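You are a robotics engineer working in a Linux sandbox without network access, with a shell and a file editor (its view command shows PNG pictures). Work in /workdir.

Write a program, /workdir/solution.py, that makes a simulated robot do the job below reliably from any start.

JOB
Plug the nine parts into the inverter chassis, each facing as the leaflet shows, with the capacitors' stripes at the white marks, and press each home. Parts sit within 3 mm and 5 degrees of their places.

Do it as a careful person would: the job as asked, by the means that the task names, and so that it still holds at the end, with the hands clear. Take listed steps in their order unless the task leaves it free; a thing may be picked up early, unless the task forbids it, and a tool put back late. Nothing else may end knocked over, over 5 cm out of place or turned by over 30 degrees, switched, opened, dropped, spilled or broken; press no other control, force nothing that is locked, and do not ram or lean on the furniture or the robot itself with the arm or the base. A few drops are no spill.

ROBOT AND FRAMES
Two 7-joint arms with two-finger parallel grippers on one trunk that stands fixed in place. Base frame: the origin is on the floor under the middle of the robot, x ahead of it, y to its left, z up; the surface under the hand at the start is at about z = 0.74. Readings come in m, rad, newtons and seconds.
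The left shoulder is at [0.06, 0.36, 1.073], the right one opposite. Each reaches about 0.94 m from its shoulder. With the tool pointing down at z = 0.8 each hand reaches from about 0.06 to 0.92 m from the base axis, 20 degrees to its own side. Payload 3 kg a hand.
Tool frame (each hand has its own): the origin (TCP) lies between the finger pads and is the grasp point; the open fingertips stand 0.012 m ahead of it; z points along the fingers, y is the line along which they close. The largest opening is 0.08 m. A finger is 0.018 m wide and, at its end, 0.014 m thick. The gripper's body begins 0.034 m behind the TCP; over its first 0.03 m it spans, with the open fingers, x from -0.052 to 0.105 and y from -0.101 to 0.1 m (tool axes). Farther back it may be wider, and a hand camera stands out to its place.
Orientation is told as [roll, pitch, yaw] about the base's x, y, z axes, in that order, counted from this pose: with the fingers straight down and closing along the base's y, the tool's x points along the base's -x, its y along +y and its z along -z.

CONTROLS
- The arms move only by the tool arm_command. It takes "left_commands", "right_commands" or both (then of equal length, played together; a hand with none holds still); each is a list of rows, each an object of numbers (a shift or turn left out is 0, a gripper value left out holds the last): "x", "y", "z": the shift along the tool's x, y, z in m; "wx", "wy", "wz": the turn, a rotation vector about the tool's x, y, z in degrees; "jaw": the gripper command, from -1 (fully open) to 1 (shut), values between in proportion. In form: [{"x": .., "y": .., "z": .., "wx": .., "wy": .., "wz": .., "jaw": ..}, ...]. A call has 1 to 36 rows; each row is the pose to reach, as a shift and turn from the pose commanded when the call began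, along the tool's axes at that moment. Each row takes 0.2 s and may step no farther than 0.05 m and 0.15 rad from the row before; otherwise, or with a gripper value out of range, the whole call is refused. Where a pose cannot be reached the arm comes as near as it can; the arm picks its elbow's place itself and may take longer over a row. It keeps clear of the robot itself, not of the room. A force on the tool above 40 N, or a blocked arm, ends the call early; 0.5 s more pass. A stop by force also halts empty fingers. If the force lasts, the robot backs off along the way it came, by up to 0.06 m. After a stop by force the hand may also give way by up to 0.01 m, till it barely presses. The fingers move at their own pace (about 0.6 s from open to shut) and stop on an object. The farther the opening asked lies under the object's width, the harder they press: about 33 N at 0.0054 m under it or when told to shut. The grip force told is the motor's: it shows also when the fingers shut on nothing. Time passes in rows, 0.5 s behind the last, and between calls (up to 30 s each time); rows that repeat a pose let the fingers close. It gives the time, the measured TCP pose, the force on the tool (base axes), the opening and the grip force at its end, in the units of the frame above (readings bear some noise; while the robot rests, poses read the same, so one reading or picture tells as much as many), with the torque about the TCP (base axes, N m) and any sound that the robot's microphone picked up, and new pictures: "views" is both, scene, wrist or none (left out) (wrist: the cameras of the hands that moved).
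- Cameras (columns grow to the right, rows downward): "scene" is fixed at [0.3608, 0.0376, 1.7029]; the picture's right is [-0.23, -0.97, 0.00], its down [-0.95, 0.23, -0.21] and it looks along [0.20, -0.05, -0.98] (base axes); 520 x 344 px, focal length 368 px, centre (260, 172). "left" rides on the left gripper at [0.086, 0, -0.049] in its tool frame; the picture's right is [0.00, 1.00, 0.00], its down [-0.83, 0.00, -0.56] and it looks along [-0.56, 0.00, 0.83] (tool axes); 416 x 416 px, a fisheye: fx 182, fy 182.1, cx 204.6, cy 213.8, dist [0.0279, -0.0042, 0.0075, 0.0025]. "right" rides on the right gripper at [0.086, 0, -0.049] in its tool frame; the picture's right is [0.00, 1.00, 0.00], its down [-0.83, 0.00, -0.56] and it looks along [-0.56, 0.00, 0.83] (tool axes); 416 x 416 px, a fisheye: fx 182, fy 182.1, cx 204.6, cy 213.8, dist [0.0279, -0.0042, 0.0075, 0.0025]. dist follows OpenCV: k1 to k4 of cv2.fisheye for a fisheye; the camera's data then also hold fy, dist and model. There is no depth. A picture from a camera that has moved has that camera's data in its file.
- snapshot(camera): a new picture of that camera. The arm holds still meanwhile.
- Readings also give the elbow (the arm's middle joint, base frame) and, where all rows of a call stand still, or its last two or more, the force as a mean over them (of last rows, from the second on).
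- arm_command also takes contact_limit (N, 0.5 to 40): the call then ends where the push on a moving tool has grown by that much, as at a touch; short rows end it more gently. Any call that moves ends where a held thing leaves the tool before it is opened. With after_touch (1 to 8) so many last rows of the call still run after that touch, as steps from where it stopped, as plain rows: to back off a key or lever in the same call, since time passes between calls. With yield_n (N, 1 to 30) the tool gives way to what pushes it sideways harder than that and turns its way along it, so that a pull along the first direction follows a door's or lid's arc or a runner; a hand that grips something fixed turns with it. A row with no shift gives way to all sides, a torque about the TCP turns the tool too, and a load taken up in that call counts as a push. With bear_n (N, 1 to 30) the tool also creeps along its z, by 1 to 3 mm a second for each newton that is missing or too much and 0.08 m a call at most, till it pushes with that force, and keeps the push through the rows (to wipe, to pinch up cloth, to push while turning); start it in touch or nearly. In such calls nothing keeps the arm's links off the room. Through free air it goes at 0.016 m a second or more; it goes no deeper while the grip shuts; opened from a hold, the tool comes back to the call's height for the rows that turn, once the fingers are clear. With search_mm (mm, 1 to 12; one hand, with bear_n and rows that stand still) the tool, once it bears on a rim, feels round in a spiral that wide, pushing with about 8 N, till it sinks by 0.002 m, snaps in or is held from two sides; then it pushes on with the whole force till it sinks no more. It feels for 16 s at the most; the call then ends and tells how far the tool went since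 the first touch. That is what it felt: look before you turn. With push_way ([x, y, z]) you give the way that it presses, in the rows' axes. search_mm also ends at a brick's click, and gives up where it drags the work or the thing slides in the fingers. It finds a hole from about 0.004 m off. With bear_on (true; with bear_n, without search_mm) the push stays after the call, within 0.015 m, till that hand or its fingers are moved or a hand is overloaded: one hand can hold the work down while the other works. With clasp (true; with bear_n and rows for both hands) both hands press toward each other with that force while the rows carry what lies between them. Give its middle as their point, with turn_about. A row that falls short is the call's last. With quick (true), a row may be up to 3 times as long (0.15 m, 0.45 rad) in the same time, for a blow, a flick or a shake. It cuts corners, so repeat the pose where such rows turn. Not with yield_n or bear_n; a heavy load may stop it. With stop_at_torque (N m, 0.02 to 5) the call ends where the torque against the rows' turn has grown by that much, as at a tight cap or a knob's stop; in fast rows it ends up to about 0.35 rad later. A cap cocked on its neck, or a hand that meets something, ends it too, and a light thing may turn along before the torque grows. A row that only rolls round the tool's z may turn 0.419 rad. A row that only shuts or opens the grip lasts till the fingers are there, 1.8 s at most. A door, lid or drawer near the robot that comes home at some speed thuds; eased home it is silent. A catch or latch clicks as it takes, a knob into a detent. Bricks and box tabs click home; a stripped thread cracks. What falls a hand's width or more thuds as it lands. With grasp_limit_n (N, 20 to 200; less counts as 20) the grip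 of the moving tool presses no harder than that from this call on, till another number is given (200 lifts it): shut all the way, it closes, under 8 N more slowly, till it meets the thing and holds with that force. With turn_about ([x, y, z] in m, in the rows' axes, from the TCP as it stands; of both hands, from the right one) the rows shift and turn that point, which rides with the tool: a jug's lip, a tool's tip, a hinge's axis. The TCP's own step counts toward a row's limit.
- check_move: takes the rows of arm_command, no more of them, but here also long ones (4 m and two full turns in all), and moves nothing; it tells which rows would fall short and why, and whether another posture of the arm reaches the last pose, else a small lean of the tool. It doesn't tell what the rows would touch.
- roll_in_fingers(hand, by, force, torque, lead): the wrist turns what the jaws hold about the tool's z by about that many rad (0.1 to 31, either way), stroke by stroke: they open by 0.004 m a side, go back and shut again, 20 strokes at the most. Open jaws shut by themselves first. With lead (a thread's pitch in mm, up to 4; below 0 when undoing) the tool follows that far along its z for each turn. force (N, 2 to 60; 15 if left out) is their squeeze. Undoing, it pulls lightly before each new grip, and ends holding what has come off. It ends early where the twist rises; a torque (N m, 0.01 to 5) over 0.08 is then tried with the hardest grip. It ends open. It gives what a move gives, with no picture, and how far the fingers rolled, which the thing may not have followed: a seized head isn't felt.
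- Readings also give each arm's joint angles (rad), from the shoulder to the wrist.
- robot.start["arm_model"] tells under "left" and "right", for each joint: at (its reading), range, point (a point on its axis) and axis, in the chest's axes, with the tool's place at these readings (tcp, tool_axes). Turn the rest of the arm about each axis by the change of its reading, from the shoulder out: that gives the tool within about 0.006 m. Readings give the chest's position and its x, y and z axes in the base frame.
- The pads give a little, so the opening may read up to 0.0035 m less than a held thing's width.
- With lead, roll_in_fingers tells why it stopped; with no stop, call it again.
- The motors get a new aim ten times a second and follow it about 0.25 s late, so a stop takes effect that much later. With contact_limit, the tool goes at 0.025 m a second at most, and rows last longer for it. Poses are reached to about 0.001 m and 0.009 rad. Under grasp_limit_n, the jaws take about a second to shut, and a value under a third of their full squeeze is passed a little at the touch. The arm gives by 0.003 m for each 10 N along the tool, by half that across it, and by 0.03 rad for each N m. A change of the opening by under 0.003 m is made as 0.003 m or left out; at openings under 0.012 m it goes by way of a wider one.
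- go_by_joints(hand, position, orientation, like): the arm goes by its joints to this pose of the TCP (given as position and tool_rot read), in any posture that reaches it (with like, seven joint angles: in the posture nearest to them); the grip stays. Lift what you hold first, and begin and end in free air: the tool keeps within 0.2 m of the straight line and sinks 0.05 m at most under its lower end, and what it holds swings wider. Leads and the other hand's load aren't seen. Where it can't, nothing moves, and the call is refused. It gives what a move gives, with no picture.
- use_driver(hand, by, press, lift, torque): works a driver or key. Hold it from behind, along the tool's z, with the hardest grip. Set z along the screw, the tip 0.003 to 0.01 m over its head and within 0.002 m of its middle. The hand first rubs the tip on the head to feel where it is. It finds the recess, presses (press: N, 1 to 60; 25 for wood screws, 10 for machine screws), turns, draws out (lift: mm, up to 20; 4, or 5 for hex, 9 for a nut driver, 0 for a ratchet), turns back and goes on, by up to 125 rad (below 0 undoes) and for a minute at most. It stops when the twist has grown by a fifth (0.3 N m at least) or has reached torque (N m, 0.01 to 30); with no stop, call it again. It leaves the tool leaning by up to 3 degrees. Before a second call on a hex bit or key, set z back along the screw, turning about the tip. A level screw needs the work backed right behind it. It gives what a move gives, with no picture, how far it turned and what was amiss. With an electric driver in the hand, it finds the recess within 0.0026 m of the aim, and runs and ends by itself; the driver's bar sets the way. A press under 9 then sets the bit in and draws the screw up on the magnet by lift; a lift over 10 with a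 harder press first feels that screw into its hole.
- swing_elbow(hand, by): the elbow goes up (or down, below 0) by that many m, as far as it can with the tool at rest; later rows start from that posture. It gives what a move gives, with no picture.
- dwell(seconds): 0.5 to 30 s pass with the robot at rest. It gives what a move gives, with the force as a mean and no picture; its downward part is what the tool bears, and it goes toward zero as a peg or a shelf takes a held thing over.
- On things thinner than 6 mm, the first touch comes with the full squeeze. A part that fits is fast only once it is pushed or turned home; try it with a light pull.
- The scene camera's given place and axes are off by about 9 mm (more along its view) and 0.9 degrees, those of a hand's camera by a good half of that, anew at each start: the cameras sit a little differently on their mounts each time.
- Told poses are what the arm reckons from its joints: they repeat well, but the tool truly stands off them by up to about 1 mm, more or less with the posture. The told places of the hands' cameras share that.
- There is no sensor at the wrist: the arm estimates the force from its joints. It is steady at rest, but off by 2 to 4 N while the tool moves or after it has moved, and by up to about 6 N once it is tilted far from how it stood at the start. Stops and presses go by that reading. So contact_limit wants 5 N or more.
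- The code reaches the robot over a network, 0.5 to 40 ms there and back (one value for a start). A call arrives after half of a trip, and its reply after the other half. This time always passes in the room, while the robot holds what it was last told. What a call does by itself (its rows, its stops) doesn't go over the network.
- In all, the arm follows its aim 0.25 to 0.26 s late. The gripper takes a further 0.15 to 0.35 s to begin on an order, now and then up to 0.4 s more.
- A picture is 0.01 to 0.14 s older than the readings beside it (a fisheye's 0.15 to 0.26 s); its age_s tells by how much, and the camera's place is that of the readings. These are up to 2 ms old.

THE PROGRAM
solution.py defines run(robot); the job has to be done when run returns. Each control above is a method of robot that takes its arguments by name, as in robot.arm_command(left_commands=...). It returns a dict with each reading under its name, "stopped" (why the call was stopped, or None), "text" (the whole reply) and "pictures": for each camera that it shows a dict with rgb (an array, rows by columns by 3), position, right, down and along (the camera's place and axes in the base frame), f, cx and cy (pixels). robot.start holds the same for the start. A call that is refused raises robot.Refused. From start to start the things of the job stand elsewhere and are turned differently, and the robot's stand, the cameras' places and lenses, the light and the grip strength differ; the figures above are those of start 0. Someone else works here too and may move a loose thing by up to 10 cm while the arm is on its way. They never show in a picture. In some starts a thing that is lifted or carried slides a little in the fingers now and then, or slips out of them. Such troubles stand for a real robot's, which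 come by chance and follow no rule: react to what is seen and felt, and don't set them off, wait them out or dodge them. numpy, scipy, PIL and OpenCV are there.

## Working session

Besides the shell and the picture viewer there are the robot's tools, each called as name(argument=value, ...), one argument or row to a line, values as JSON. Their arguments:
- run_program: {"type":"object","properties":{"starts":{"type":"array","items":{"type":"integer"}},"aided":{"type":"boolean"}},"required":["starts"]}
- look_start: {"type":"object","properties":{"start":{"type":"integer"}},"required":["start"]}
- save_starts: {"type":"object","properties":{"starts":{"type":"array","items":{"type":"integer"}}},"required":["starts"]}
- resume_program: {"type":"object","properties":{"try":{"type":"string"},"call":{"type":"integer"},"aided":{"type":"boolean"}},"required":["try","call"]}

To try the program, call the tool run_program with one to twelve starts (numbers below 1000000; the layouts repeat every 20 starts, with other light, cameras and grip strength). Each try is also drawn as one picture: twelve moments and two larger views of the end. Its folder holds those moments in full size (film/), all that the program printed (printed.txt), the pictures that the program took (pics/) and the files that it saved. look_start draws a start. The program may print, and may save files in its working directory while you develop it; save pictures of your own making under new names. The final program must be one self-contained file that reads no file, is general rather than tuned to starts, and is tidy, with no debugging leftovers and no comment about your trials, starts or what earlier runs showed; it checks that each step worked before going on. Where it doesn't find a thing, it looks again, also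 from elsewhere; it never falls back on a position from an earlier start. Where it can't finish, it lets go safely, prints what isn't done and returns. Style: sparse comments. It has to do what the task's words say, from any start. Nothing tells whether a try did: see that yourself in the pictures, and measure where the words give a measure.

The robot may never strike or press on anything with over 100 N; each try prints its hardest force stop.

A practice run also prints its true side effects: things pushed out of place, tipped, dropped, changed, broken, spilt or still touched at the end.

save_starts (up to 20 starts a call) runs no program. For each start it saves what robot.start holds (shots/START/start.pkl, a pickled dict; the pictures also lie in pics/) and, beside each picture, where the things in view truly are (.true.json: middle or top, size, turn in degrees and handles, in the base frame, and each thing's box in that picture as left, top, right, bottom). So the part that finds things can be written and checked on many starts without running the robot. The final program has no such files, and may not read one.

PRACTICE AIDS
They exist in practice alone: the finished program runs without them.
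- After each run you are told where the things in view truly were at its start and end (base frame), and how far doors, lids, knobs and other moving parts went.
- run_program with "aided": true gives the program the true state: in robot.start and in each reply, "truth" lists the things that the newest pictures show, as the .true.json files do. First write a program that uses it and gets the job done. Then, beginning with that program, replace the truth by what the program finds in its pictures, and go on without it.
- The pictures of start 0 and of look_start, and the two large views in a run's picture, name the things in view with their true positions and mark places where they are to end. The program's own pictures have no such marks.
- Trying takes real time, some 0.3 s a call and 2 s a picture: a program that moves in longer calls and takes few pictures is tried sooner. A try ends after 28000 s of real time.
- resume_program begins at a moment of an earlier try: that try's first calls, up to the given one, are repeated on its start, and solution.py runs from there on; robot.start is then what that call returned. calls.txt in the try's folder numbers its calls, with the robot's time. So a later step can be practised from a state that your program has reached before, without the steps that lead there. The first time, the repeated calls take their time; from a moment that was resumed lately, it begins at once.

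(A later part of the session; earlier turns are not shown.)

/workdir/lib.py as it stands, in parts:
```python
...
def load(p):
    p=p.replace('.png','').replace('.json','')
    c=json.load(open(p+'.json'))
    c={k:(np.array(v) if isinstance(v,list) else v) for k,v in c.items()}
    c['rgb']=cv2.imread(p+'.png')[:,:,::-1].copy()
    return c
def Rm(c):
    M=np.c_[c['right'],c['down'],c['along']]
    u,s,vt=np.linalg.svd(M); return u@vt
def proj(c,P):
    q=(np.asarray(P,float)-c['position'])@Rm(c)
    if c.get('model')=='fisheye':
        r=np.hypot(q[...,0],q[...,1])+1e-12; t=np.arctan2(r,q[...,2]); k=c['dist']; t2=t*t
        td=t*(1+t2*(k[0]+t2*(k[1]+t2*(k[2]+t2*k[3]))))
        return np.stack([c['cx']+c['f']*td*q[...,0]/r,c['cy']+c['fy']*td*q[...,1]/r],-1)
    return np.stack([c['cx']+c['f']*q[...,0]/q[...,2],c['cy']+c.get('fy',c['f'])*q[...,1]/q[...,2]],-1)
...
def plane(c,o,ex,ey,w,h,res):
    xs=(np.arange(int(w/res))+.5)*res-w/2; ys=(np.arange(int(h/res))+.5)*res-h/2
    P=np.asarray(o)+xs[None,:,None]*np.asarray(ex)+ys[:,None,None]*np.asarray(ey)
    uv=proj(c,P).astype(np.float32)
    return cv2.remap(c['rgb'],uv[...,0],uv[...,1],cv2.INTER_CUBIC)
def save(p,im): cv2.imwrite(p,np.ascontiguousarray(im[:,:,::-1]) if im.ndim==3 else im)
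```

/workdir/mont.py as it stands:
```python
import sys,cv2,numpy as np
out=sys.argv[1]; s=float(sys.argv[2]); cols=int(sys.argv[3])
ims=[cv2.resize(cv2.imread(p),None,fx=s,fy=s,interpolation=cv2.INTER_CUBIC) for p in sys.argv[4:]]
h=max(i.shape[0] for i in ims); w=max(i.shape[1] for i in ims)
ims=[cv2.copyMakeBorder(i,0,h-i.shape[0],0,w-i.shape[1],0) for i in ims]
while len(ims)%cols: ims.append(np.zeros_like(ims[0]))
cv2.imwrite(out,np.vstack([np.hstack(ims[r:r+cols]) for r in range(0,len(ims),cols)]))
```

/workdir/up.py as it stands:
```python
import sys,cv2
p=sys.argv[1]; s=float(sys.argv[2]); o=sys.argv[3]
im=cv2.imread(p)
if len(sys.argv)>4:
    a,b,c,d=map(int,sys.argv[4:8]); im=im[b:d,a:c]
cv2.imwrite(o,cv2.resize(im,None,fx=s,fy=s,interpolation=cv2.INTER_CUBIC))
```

View /workdir/v/a.png

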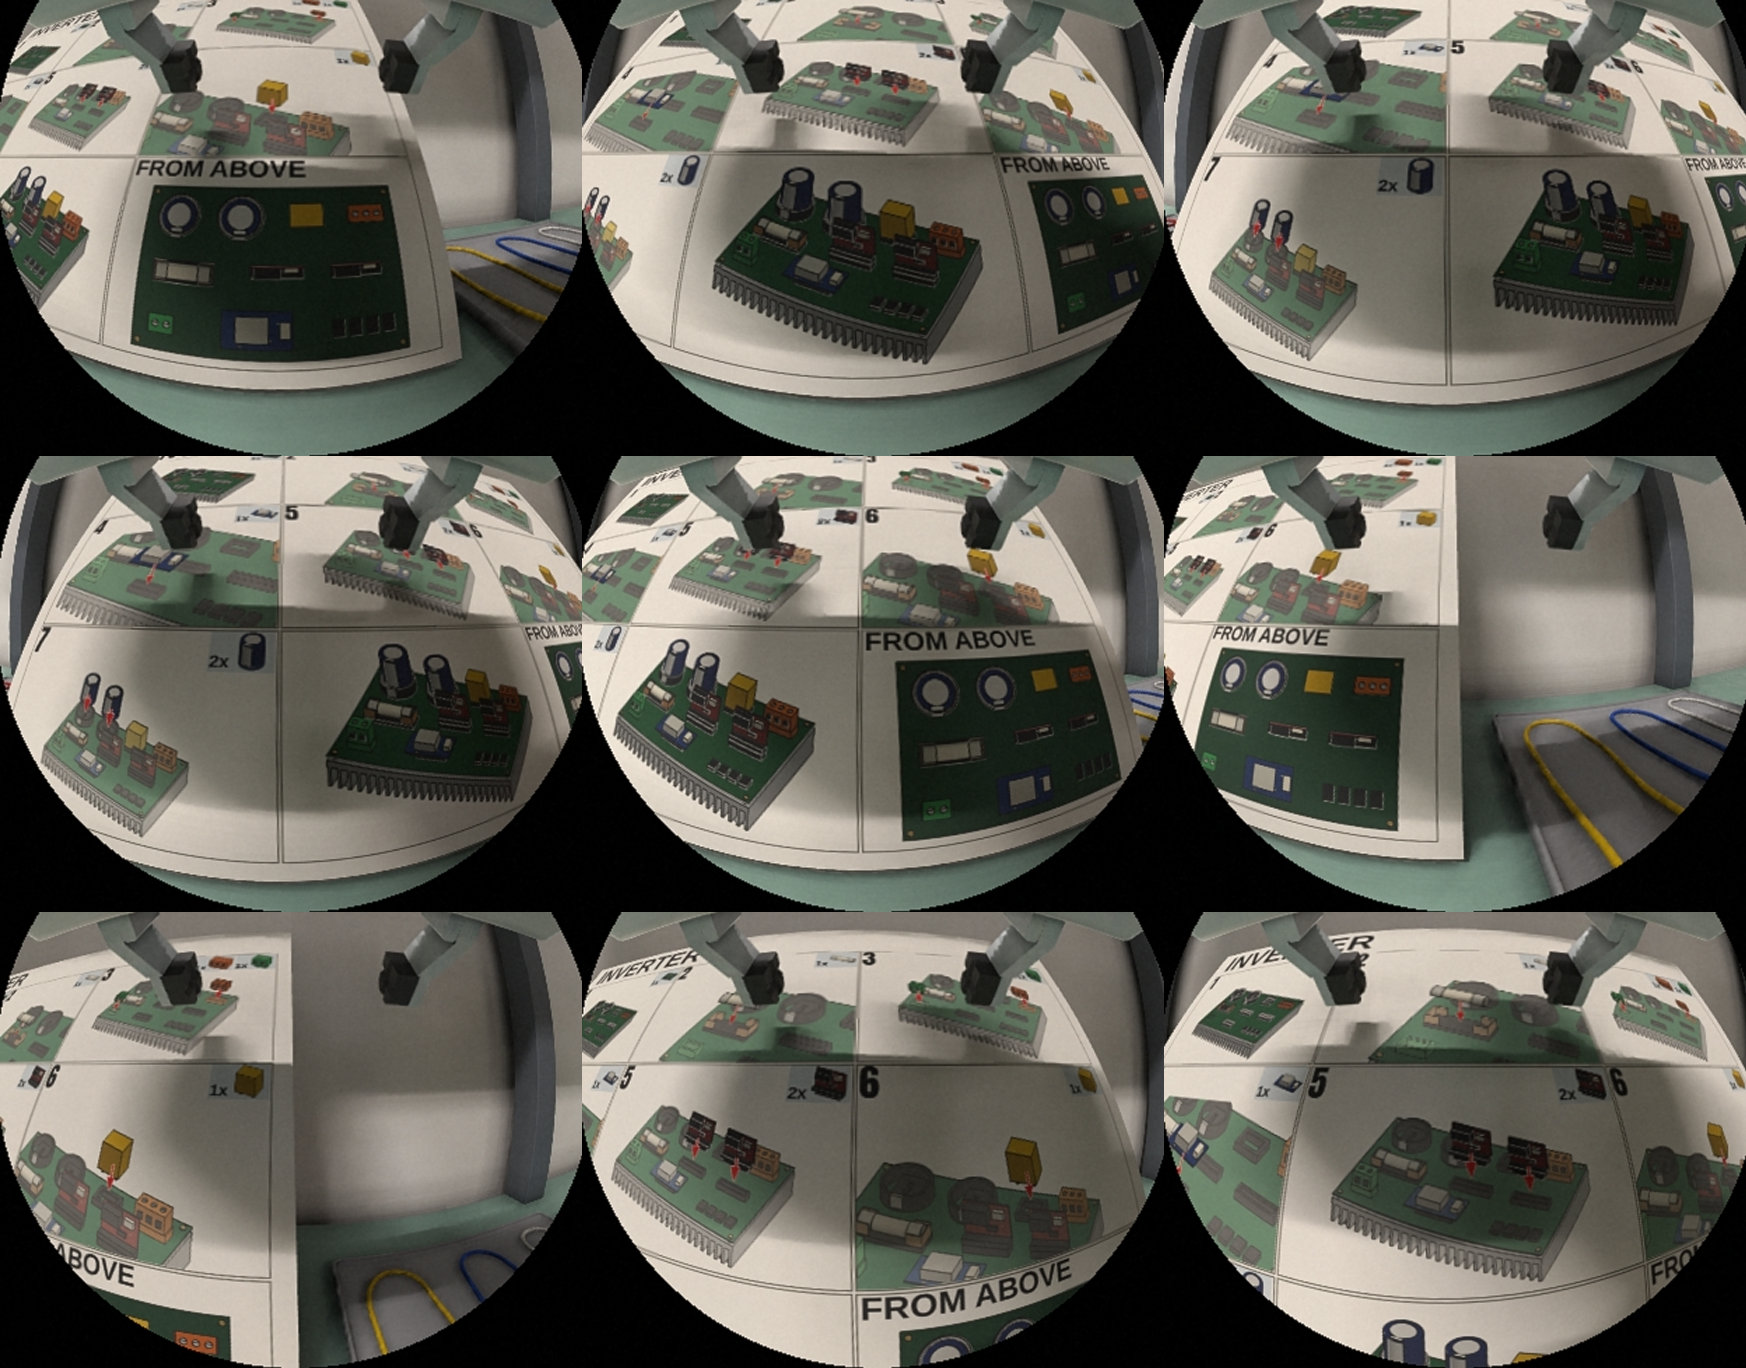

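```bash
cd /workdir; python3 - <<'E'
from lib import *
up=np.array([np.cos(1.0),0,np.sin(1.0)])
d='runs/004_start0/pics/'
o=np.array([0.805,0,0.74])
a=plane(load(d+'003_right'),o+up*0.055+[0,-0.095,0],[0,-1,0],-up,0.15,0.1,0.00017)
b=plane(load(d+'005_right'),o+up*0.055+[0,0.035,0],[0,-1,0],-up,0.15,0.1,0.00017)
c=plane(load(d+'013_right'),o+up*0.145+[0,0.035,0],[0,-1,0],-up,0.15,0.1,0.00017)
e=plane(load(d+'012_right'),o+up*0.145+[0,-0.095,0],[0,-1,0],-up,0.15,0.1,0.00017)
im=np.vstack([np.hstack([a,b]),np.hstack([c,e])]).astype(float)
save('v/a.png',np.clip(255*(im/190)**0.7,0,255).astype(np.uint8))
E
```

```text
(no output)
```

View /workdir/v/a.png

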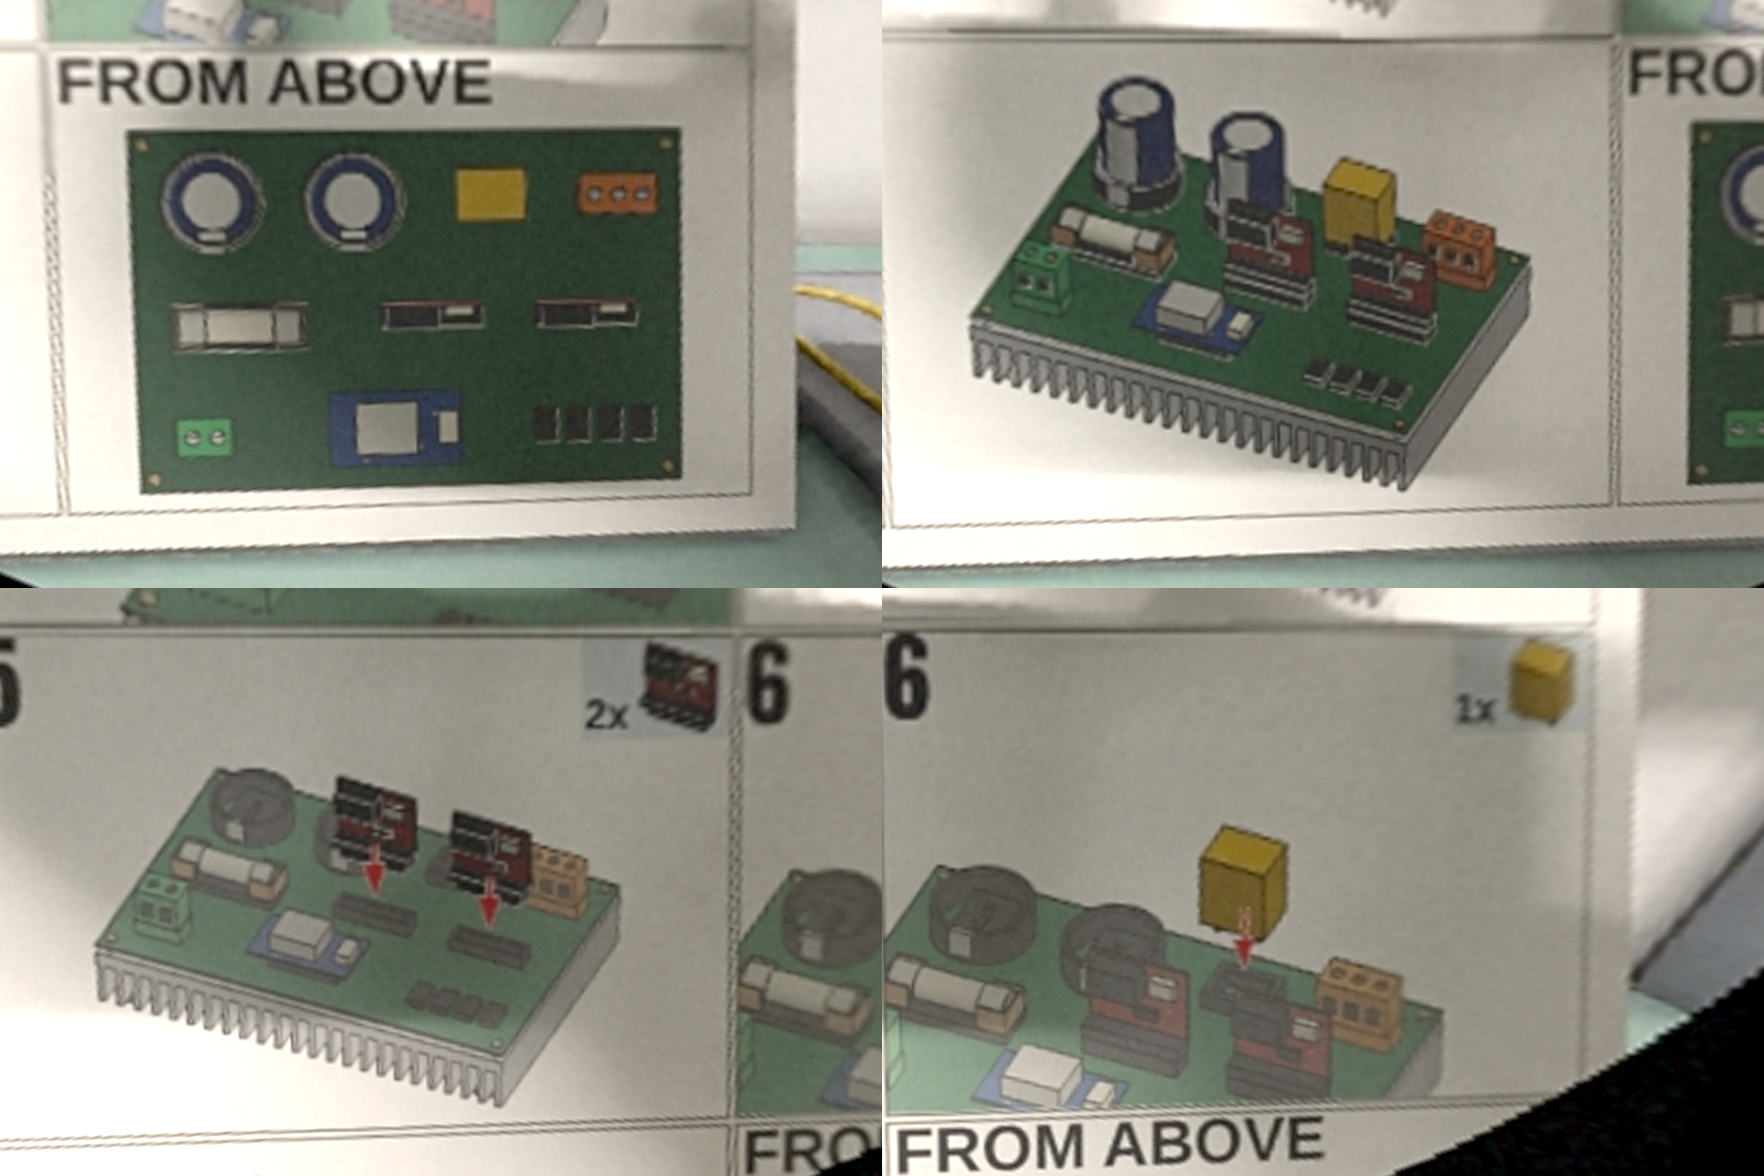

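```bash
cd /workdir
python3 - <<'E'
import cv2,numpy as np
ims=[]
for i in range(20):
    for c in('left','right'):
        im=cv2.imread(f'shots/{i}/pics/000_{c}.png')
        g=cv2.cvtColor(im,cv2.COLOR_BGR2GRAY).astype(float)
        b1=cv2.GaussianBlur(g,(0,0),0.7); b2=cv2.GaussianBlur(g,(0,0),2)
        s=np.percentile(np.hypot(*np.gradient(b1))[100:280,80:340],99)/np.percentile(np.hypot(*np.gradient(b2))[100:280,80:340],99)
        t=im[70:290,90:320].copy(); cv2.putText(t,f'{i}{c[0]} {s:.2f}',(2,14),0,0.5,(0,255,255),1); ims.append(t)
cv2.imwrite('v/a.png',np.vstack([np.hstack(ims[r*8:r*8+8]) for r in range(5)]))
E
```

```text
(no output)
```

View /workdir/v/a.png

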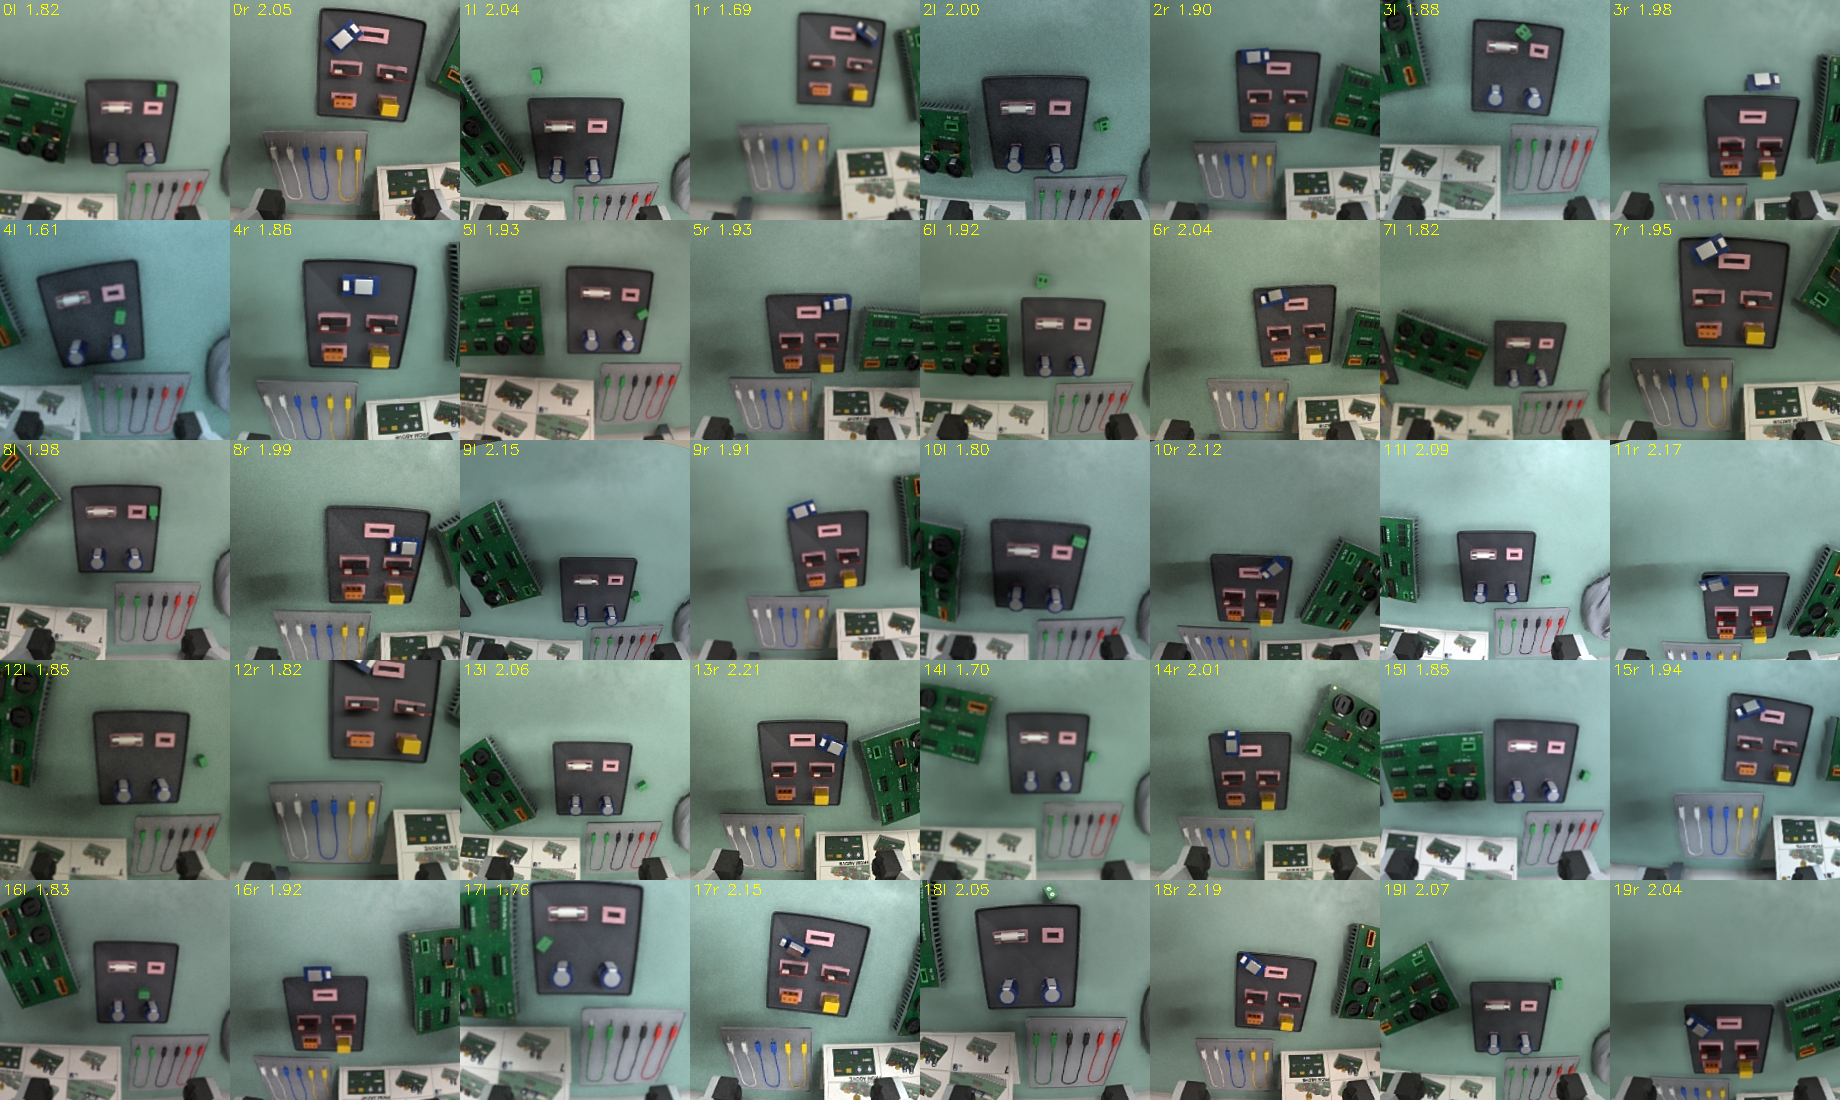

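```bash
cd /workdir; cat > head.py <<'E'
import numpy as np, pickle, json
from scipy.spatial.transform import Rotation as Rot
R0=np.diag([-1.,1,-1])
def rot_of(rpy): return Rot.from_euler('xyz',rpy).as_matrix()@R0
def RR(yaw,pitch=0,roll=0): return rot_of(np.radians([roll,pitch,yaw]))
class M:
    def __init__(s,robot): s.r=robot; s.last=robot.start; s.log=[]; s.n=0
    def pose(s,h): return np.array(s.last[h+'_position']),rot_of(s.last[h+'_tool_rot'])
    def note(s,r,tag):
        s.last=r; s.log.append((tag,r))
    def go(s,h,p,Rb,views='wrist',jaw=None,tag='',step=0.04,quiet=False,**kw):
        p0,Ra=s.pose(h); p=np.array(p,float)
        if Rb is None: Rb=Ra
        d=Ra.T@(p-p0); w=Rot.from_matrix(Ra.T@Rb).as_rotvec()
        n=int(max(1,np.ceil(np.linalg.norm(d)/step),np.ceil(np.linalg.norm(w)/0.13)))
        rows=[dict(zip('x y z wx wy wz'.split(),map(float,np.r_[d*k/n,np.degrees(w)*k/n]))) for k in range(1,n+1)]
        rows.append(dict(rows[-1]))
        if jaw is not None:
            for r in rows: r['jaw']=jaw
        r=s.r.arm_command(**{h+'_commands':rows},views=views,**kw); s.note(r,tag)
        e=np.linalg.norm(np.array(r[h+'_position'])-p)
        if not quiet or e>0.003 or r['stopped']: print(tag,h[0],np.round(p,4),'->',r[h+'_position'],r[h+'_tool_rot'],r[h+'_wrist_force'],r[h+'_width'],r['stopped'] or '')
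        return r
    def jaw(s,h,j,tag='',views='none',**kw):
        r=s.r.arm_command(**{h+'_commands':[{'jaw':j}]},views=views,**kw); s.note(r,tag)
        print(tag,'jaw',j,r[h+'_width'],r[h+'_finger_force'],r[h+'_wrist_force']); return r
    def snap(s,c,tag=''):
        r=s.r.snapshot(camera=c); s.log.append((tag,{**s.last,**r})); return r
    def dump(s): pickle.dump(s.log,open('log.pkl','wb'))
E
cat head.py > solution.py; cat >> solution.py <<'E'
def run(robot):
    m=M(robot)
    def cam(h,c,yaw,pitch=0,tag=''):
        R=RR(yaw,pitch); m.go(h,np.array(c)-R@[0.086,0,-0.049],R,tag=tag,quiet=True)
    m.go('left',[0.5,0.5,1.03],RR(0),views='none')
    B=np.array([0.599,0.025]); a=np.radians(24); X=np.array([np.cos(a),np.sin(a)]); Y=np.array([-X[1],X[0]])
    cam('right',[0.56,0.0,1.0],0,15,'board')
    for (u,v,yaw) in [(-.09,.045,24),(-.03,.045,24),(.03,.045,24),(.08,.045,24),(.08,0,24),(.015,0,24),(-.08,0,24),(-.09,-.05,24),(0,-.05,24),(.08,-.05,24)]:
        cam('right',[*(B+X*(u-.01)+Y*v),0.885],yaw,12,'board')
    for yaw in (-30,-80,-30,30,80,130,170):
        d=np.array([np.cos(np.radians(yaw)),np.sin(np.radians(yaw))])
        cam('right',[*(B-d*0.08),0.90],yaw,0,'board')
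    cam('right',[0.55,-0.15,1.0],90,0,'tray')
    for c,yaw in [([.62,-.30,.88],90),([.56,-.28,.88],90),([.52,-.26,.88],45),([.52,-.24,.875],0),([.52,-.16,.875],0),([.59,-.24,.875],0),([.59,-.16,.875],0),([.65,-.2,.88],0),([.54,-.10,.89],-45),([.62,-.10,.89],-90),([.70,-.12,.89],-130)]:
        cam('right',c,yaw,0,'tray')
    m.go('right',[0.5,-0.35,1.0],RR(-40),views='none')
    m.go('right',[0.5,-0.4,1.03],RR(0),views='none')
    cam('left',[0.52,0.28,0.98],0,10,'ctray')
    for c,yaw in [([.53,.25,.87],0),([.53,.33,.87],0),([.48,.25,.87],0),([.62,.28,.88],0),([.54,.41,.84],0),([.59,.46,.85],-90),([.62,.38,.88],-90),([.54,.33,.88],-90),([.66,.45,.85],-140),([.5,.3,.9],-30),([.54,.18,.89],60),([.62,.17,.89],90)]:
        cam('left',c,yaw,0,'ctray')
    for yaw in (60,0,-60,-120):
        d=np.array([np.cos(np.radians(yaw)),np.sin(np.radians(yaw))])
        cam('left',[*(B-d*0.08),0.92],yaw,0,'board')
    m.dump()
E
```

```text
(no output)
```

run_program(
  starts=[13],
)

```text
start 13: the program ran to its end; ended at 96 s after 50 calls; force stops 1, the hardest at 40 N; side effects: none; picture: runs/005_start13/film.png
truly, at the start (base frame, m): inverter chassis middle [0.599, 0.025, 0.768], turned 24.0 degrees; link capacitor middle [0.64, 0.318, 0.772], turned -90.0 degrees; link capacitor middle [0.64, 0.242, 0.772], turned -90.0 degrees; green terminal block middle [0.593, 0.407, 0.754], turned 128.0 degrees; cartridge fuse middle [0.544, 0.25, 0.76], turned -90.0 degrees; yellow relay middle [0.65, -0.16, 0.767], turned -90.0 degrees; orange terminal block middle [0.65, -0.24, 0.761], turned -90.0 degrees; driver card middle [0.589, -0.16, 0.77], turned -90.0 degrees; driver card middle [0.589, -0.24, 0.77], turned -90.0 degrees; control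 module middle [0.54, -0.14, 0.757], turned -112.0 degrees; module tray middle [0.59, -0.2, 0.747], turned -90.0 degrees; capacitor tray middle [0.59, 0.28, 0.749], turned -90.0 degrees; yellow banana plug middle [0.772, -0.216, 0.751], turned -90.0 degrees; yellow banana plug middle [0.772, -0.256, 0.751], turned -90.0 degrees; blue banana plug middle [0.772, -0.292, 0.751], turned -90.0 degrees; blue banana plug middle [0.772, -0.332, 0.751], turned -90.0 degrees
truly, at the end (base frame, m): inverter chassis middle [0.599, 0.025, 0.768], turned 24.0 degrees; link capacitor middle [0.547, 0.356, 0.763], turned 1.0 degrees; link capacitor middle [0.554, 0.311, 0.772], turned -86.0 degrees; green terminal block middle [0.574, 0.452, 0.754], turned 94.0 degrees; cartridge fuse middle [0.46, 0.314, 0.76], turned -86.0 degrees; yellow relay middle [0.65, -0.16, 0.767], turned -90.0 degrees; orange terminal block middle [0.65, -0.24, 0.761], turned -90.0 degrees; driver card middle [0.589, -0.16, 0.77], turned -90.0 degrees; driver card middle [0.589, -0.24, 0.77], turned -90.0 degrees; control module middle [0.54, -0.14, 0.757], turned -112.0 degrees; module tray middle [0.59, -0.2, 0.747], turned -90.0 degrees; inverter leaflet middle [0.878, 0.045, 0.873], turned -90.0 degrees; yellow banana plug middle [0.772, -0.216, 0.751], turned -90.0 degrees; yellow banana plug middle [0.772, -0.256, 0.751], turned -90.0 degrees; green banana plug middle [0.772, 0.296, 0.751], turned -90.0 degrees; capacitor tray middle [0.502, 0.346, 0.749], turned -86.0 degrees
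 l [0.5  0.5  1.03] -> [0.4993, 0.5004, 1.0297] [0.0, 0.0, 0.002] [1.1, -0.8, -0.3] 0.0799 
board r [0.7122 0.1247 0.8192] -> [0.6657, 0.1041, 0.8196] [0.002, 0.208, 0.419] [0.0, 0.5, 0.4] 0.0799 
board r [0.7305 0.0835 0.8192] -> [0.666, 0.103, 0.8198] [0.0, 0.208, 0.419] [-0.3, 0.6, 0.3] 0.0799 
board r [0.7508 0.0379 0.8192] -> [0.7181, 0.0233, 0.8197] [-0.004, 0.208, 0.421] [0.3, 0.3, 0.0] 0.0799 
 r [ 0.5  -0.35  1.  ] -> [0.4999, -0.3509, 1.0013] [-0.001, -0.004, -0.695] [0.6, 0.2, -0.2] 0.0799 
 r [ 0.5  -0.4   1.03] -> [0.5, -0.3996, 1.03] [-0.002, 0.002, -0.002] [-0.5, 0.3, 0.6] 0.0799 
ctray l [0.626 0.41  0.791] -> [0.6526, 0.3703, 0.8095] [-0.009, -0.012, -0.001] [0.1, 1.3, 2.1] 0.0799 stopped in row 5 (left hand): the force on the tool passed its limit at 40 N (the readings are from after the stop); the commanded pose is now the measured one
ctray l [0.59  0.374 0.801] -> [0.5929, 0.373, 0.8087] [-0.014, 0.005, -1.565] [4.6, -1.6, 16.3] 0.0796 
ctray l [0.62  0.294 0.831] -> [0.6165, 0.2948, 0.8233] [0.012, -0.005, -1.576] [0.1, 1.4, 0.1] 0.0799
```

```bash
cd /workdir; ls runs/005_start13; python3 - <<'E'
import pickle,numpy as np,cv2
from lib import *
L=pickle.load(open('runs/005_start13/log.pkl','rb'))
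V=[(t,h,r) for t,r in L for h in('left','right') if h in r.get('pictures',{})]
print([(i,t,h[0]) for i,(t,h,r) in enumerate(V)])
sel=[0,1,2,3,5,6,7,8,9,10,12,13,15,16,17,43]
ims=[V[i][2]['pictures'][V[i][1]]['rgb'][:320] for i in sel]
save('v/a.png',np.vstack([np.hstack(ims[r*4:r*4+4]) for r in range(4)]))
E
```

```text
calls.txt
film
film.png
log.pkl
pics
printed.txt
solution.py
[(0, 'board', 'r'), (1, 'board', 'r'), (2, 'board', 'r'), (3, 'board', 'r'), (4, 'board', 'r'), (5, 'board', 'r'), (6, 'board', 'r'), (7, 'board', 'r'), (8, 'board', 'r'), (9, 'board', 'r'), (10, 'board', 'r'), (11, 'board', 'r'), (12, 'board', 'r'), (13, 'board', 'r'), (14, 'board', 'r'), (15, 'board', 'r'), (16, 'board', 'r'), (17, 'board', 'r'), (18, 'tray', 'r'), (19, 'tray', 'r'), (20, 'tray', 'r'), (21, 'tray', 'r'), (22, 'tray', 'r'), (23, 'tray', 'r'), (24, 'tray', 'r'), (25, 'tray', 'r'), (26, 'tray', 'r'), (27, 'tray', 'r'), (28, 'tray', 'r'), (29, 'tray', 'r'), (30, 'ctray', 'l'), (31, 'ctray', 'l'), (32, 'ctray', 'l'), (33, 'ctray', 'l'), (34, 'ctray', 'l'), (35, 'ctray', 'l'), (36, 'ctray', 'l'), (37, 'ctray', 'l'), (38, 'ctray', 'l'), (39, 'ctray', 'l'), (40, 'ctray', 'l'), (41, 'ctray', 'l'), (42, 'ctray', 'l'), (43, 'board', 'l'), (44, 'board', 'l'), (45, 'board', 'l'), (46, 'board', 'l')]
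```

View /workdir/v/a.png

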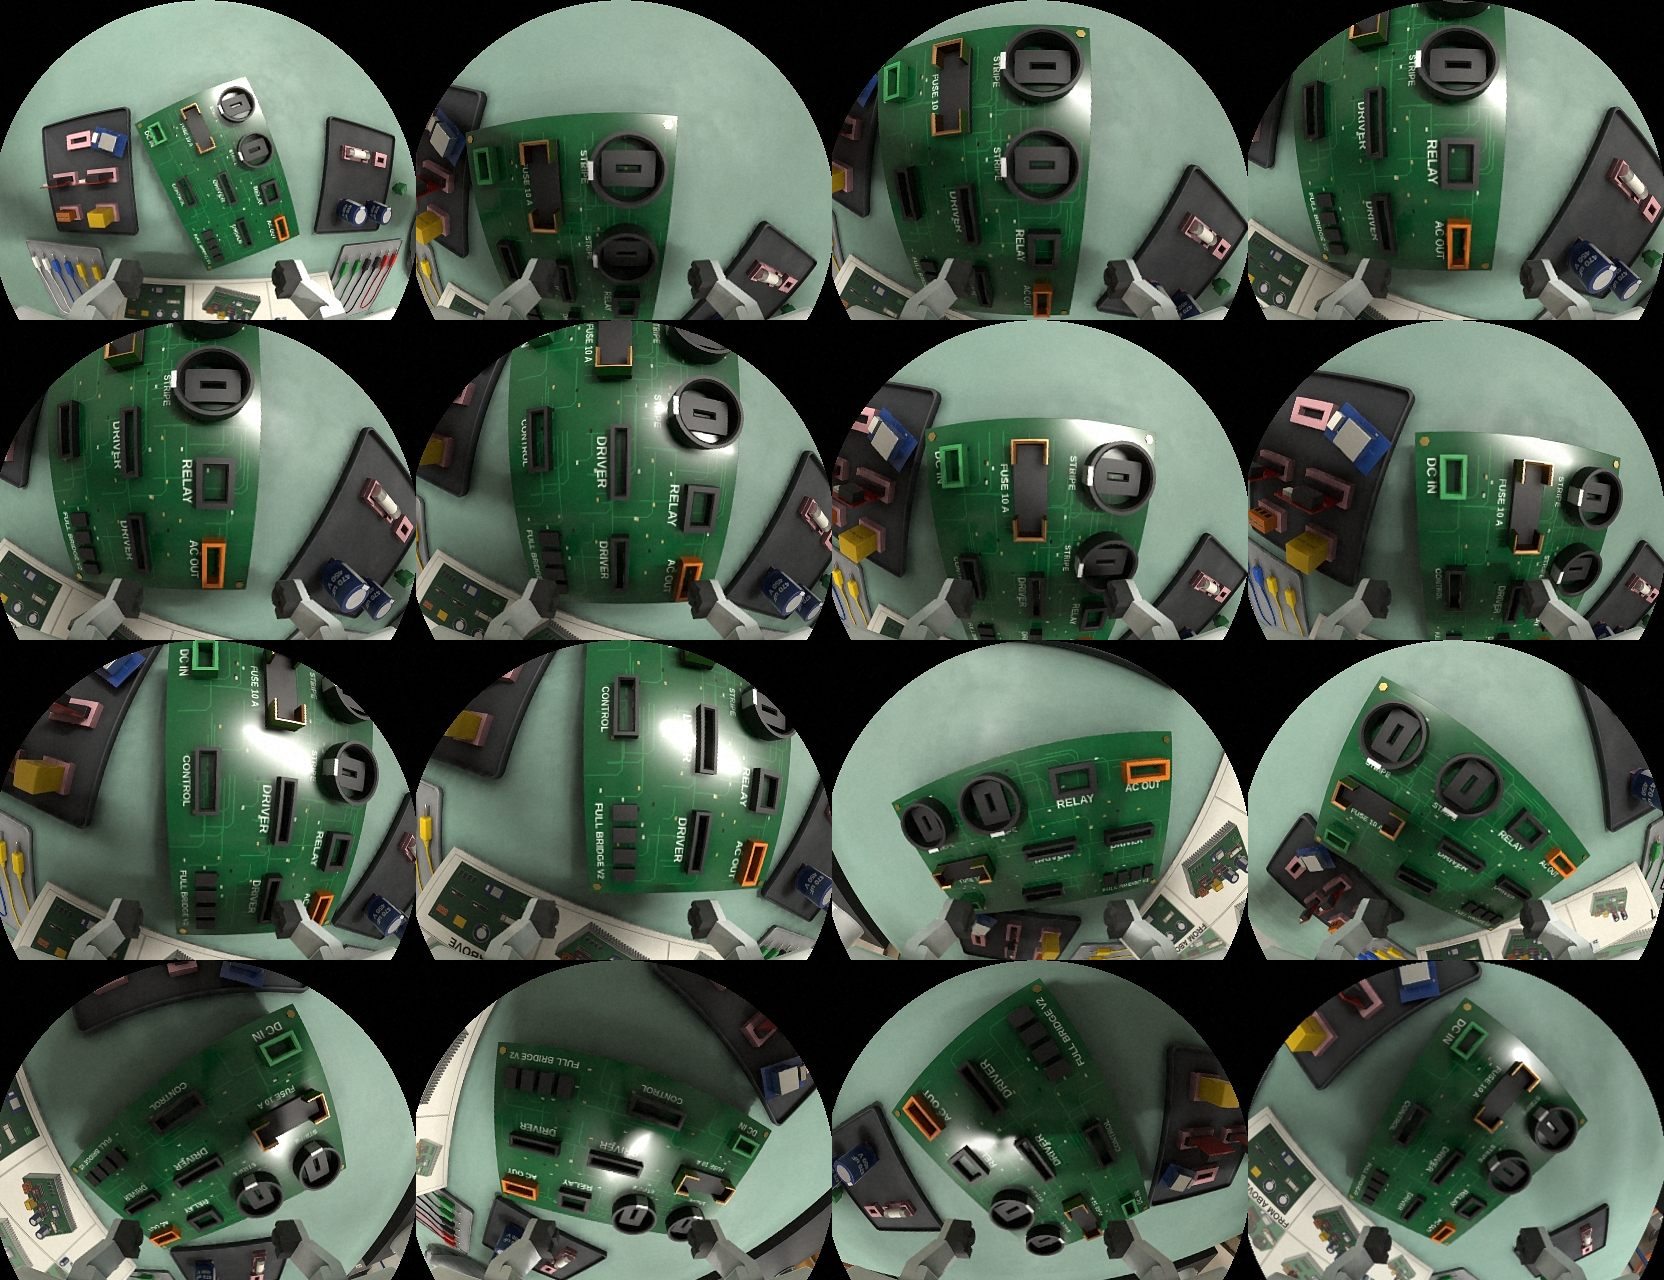

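```bash
cd /workdir; cat > ba.py <<'E'
import pickle,numpy as np,cv2
from lib import *
from scipy.optimize import least_squares
L=pickle.load(open('runs/005_start13/log.pkl','rb'))
V=[(t,h,r) for t,r in L for h in('left','right') if h in r.get('pictures',{})]
cams=[dict(r['pictures'][h],hand=h) for t,h,r in V]
a=np.radians(24); X=np.array([np.cos(a),np.sin(a),0]); Y=np.array([-X[1],X[0],0]); O=np.array([0.599,0.025,0])
def fix(c,x):
    R=Rm(c); R2=R@Rot.from_rotvec(x[3:]).as_matrix()
    return dict(c,position=c['position']+R@x[:3],right=R2[:,0],down=R2[:,1],along=R2[:,2])
res=0.0004; W,H=0.28,0.2
def ortho(c,z):
    im=plane(c,O+[0,0,z],X,-Y,W,H,res).astype(np.float32)
    g=np.log(im[...,0]+15); return cv2.GaussianBlur(g,(0,0),1)-cv2.GaussianBlur(g,(0,0),6)
def px2w(u,v,z): return O+X*((u+.5)*res-W/2)-Y*((v+.5)*res-H/2)+[0,0,z]
if __name__=='__main__':
    idx=list(range(0,18))+[43,44,45,46]
    he={'left':np.zeros(6),'right':np.zeros(6)}; z=0.782
    per=np.zeros((len(idx),6))
    for it in range(4):
        os_=[ortho(fix(fix(cams[i],he[cams[i]['hand']]),per[k]),z) for k,i in enumerate(idx)]
        ref=os_[0] if it==0 else np.median(os_,0)
        pts=[(-.093,-.066),(-.08,-.019),(0,-.066),(.01,-.013),(.076,-.013),(.036,.027),(.088,.033),(.075,-.066),(.095,-.066),(.108,.068),(.108,-.068),(-.108,.068),(-.108,-.068),(-.045,-.03),(.04,-.03),(.06,.02),(-.04,-.06),(.035,-.062),(.1,-.03),(.06,.066)]
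        obs=[]; S=30 if it<2 else 6; r=16
        for j,(x,y) in enumerate(pts):
            u=int((x+W/2)/res); v=int((H/2-y)/res); T=ref[v-r:v+r+1,u-r:u+r+1]
            for k,i in enumerate(idx):
                s=cv2.matchTemplate(os_[k][v-r-S:v+r+S+1,u-r-S:u+r+S+1],T,cv2.TM_CCOEFF_NORMED)
                b,a_=np.unravel_index(s.argmax(),s.shape)
                if s.max()<0.65 or min(a_,b)==0 or max(a_,b)==2*S: continue
                du=a_-S+.5*(s[b,a_-1]-s[b,a_+1])/(s[b,a_-1]-2*s[b,a_]+s[b,a_+1]); dv=b-S+.5*(s[b-1,a_]-s[b+1,a_])/(s[b-1,a_]-2*s[b,a_]+s[b+1,a_])
                obs.append((k,j,*proj(fix(fix(cams[i],he[cams[i]['hand']]),per[k]),px2w(u+du,v+dv,z))))
        obs=np.array(obs); K=obs[:,0].astype(int); J=obs[:,1].astype(int)
        P0=np.array([O+X*x+Y*y for x,y in pts])[:,:2]
        def f(p):
            P=np.c_[p[13:13+2*len(pts)].reshape(-1,2),np.full(len(pts),p[12])]; pv=p[13+2*len(pts):].reshape(-1,6); out=[]
            for k,i in enumerate(idx):
                c=fix(fix(cams[i],p[:6] if cams[i]['hand']=='left' else p[6:12]),pv[k]); m=K==k
                out.append((proj(c,P[J[m]])-obs[m,2:]).ravel()/0.25)
            return np.r_[np.concatenate(out),(pv/([.0003]*3+[.001]*3)).ravel(),p[:12]/np.tile([.005]*3+[.01]*3,2),(P[:,:2]-P0).ravel()/0.02]
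        p=np.r_[he['left'],he['right'],z,P0.ravel(),per.ravel()]
        s=least_squares(f,p,loss='soft_l1',x_scale=1e-3,max_nfev=25); p=s.x
        he={'left':p[:6],'right':p[6:12]}; z=p[12]; per=p[13+2*len(pts):].reshape(-1,6)
        print(len(obs),np.median(abs(s.fun[:2*len(obs)]))*.25,z,np.round(p[:12]*1000,1),np.round(per.std(0)*1000,2))
    pickle.dump((he,z,dict(zip(idx,per))),open('cal13.pkl','wb'))
    ims=[plane(fix(fix(cams[i],he[cams[i]['hand']]),per[k]),O+[0,0,z],X,-Y,0.25,0.17,0.00015) for k,i in enumerate(idx)]
    im=np.median(ims,0); save('v/a.png',np.clip(255*(im/220)**0.7,0,255).astype(np.uint8))
E
time python3 ba.py
```

```text
271 0.1298545665665074 0.7796325584468727 [-0.1 -0.2 -5.4  1.7 -3.1 -4.8 -1.5  4.3 -2.2 -3.  -3.5 -6.2] [0.29 0.33 0.54 0.44 0.34 1.18]
285 0.0904286440879929 0.7807311171570723 [-0.4  0.  -6.8 -0.1 -2.2 -2.1 -1.3  4.9 -3.7 -3.7 -4.3 -6. ] [0.28 0.31 0.31 0.46 0.5  1.03]
284 0.08423240559253742 0.780841200636137 [-0.4  0.1 -6.9 -0.3 -2.1 -1.9 -1.3  4.9 -3.8 -4.3 -4.2 -6.3] [0.28 0.32 0.31 0.46 0.52 0.93]
282 0.07884044557096104 0.7808359883674061 [-0.5  0.2 -7.   0.2 -1.6 -1.7 -1.3  4.9 -3.8 -4.4 -4.2 -6.4] [0.28 0.32 0.31 0.45 0.52 0.91]
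real	0m22.611s
user	0m27.683s
sys	0m1.008s
```

View /workdir/v/a.png

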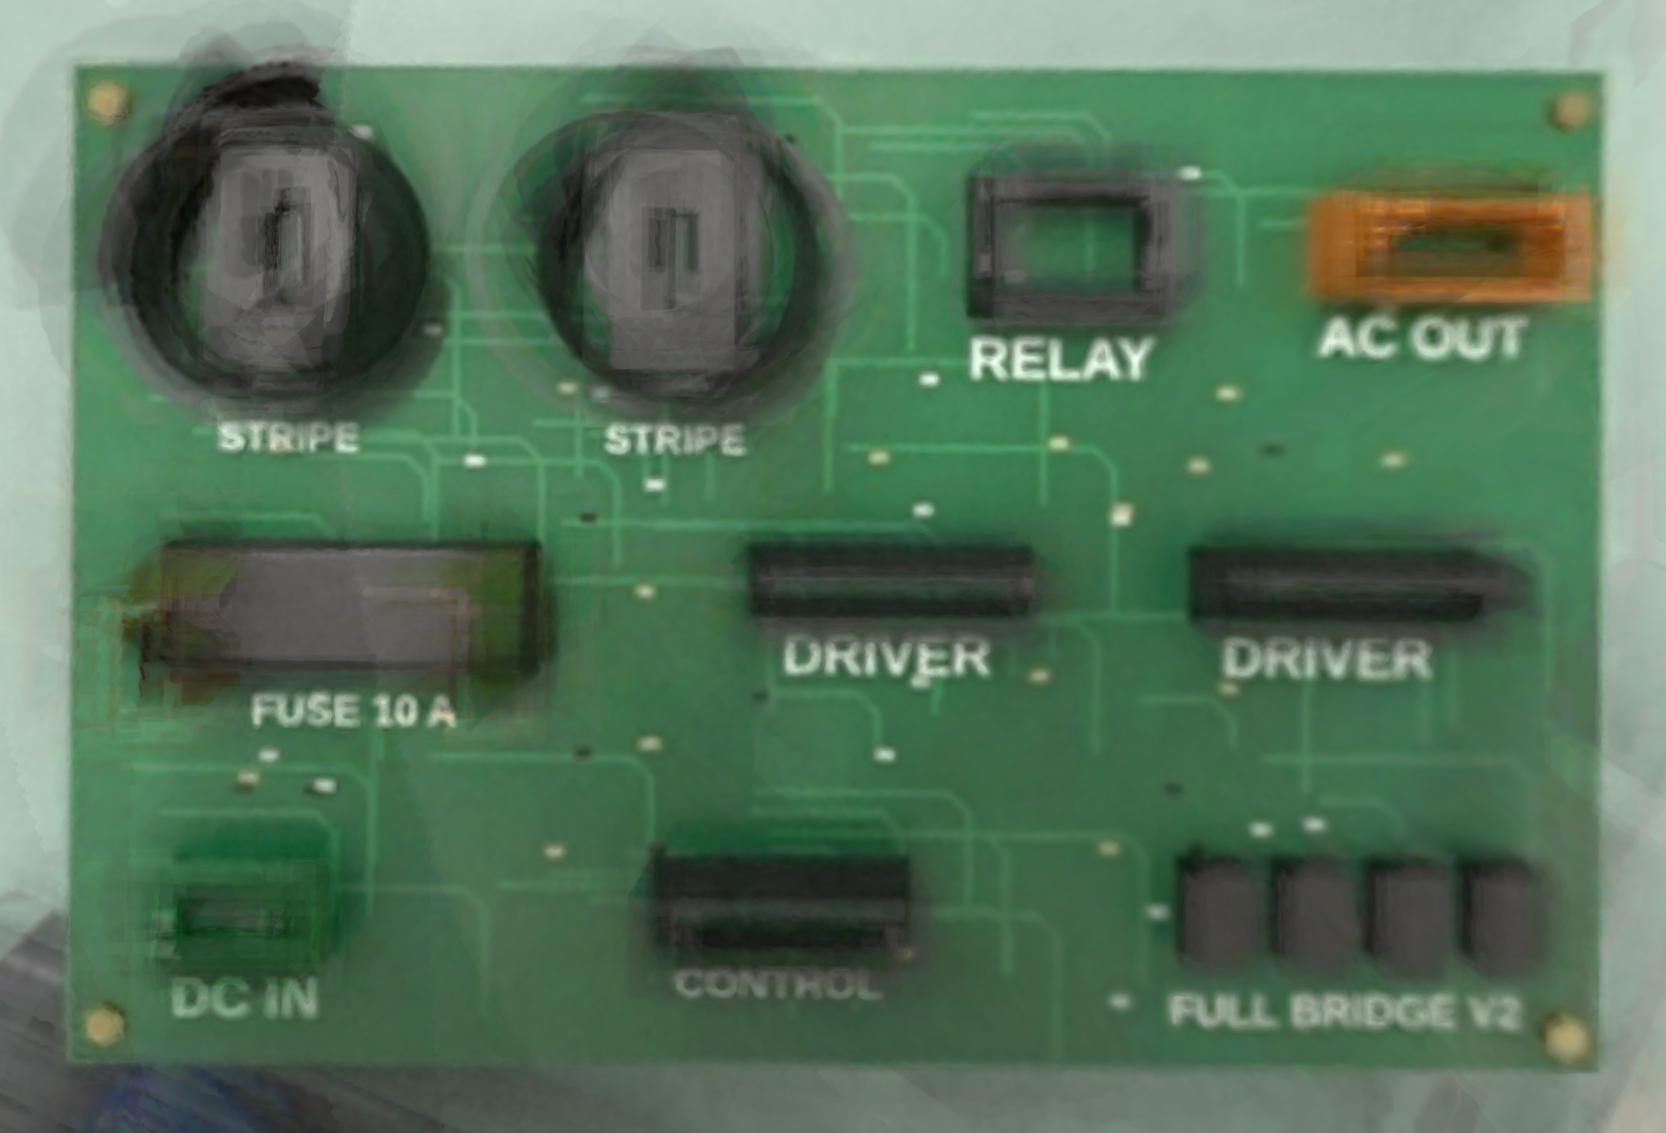

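```bash
cd /workdir; cat > c13.py <<'E'
from ba import *
he,zb,per=pickle.load(open('cal13.pkl','rb'))
C=[fix(fix(c,he[c['hand']]),per.get(i,np.zeros(6))) for i,c in enumerate(cams)]
a=np.radians(24-0.3); X=np.array([np.cos(a),np.sin(a),0]); Y=np.array([-X[1],X[0],0]); O=O+X*0.0003-Y*0.0002
def grid(im,res,w,h,step=0.005,g=0.6):
    im=np.clip(255*(im/np.percentile(im,99.5))**g,0,255).astype(np.uint8).copy()
    H,W=im.shape[:2]
    for k in range(-20,21):
        u=int(round(W/2+k*step/res)); v=int(round(H/2+k*step/res)); L=16 if k==0 else 10 if k%2==0 else 5
        for y0,y1 in((0,L),(H-L,H)): cv2.line(im,(u,y0),(u,y1),(255,0,255),1)
        for x0,x1 in((0,L),(W-L,W)): cv2.line(im,(x0,v),(x1,v),(255,0,255),1)
    return im
E
python3 - <<'E'
from c13 import *
S=[(-.082,.045,.012,1),(-.024,.045,.012,2),(.035,.048,.008,4),(.09,.048,.008,4),(-.072,-.006,.016,7),(.009,-.002,.008,6),(.075,-.002,.008,10),(-.088,-.052,.008,8),(-.008,-.05,.008,9),(-.082,.045,.012,12),(-.072,-.006,.016,13),(-.024,.045,.012,15)]
ims=[grid(plane(C[i],O+X*x+Y*y+[0,0,zb+z],X,-Y,0.066,0.056,0.00015),0.00015,0,0) for x,y,z,i in S]
save('v/a.png',np.vstack([np.hstack(ims[r*4:r*4+4]) for r in range(3)]))
E
```

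```text
(no output)
```

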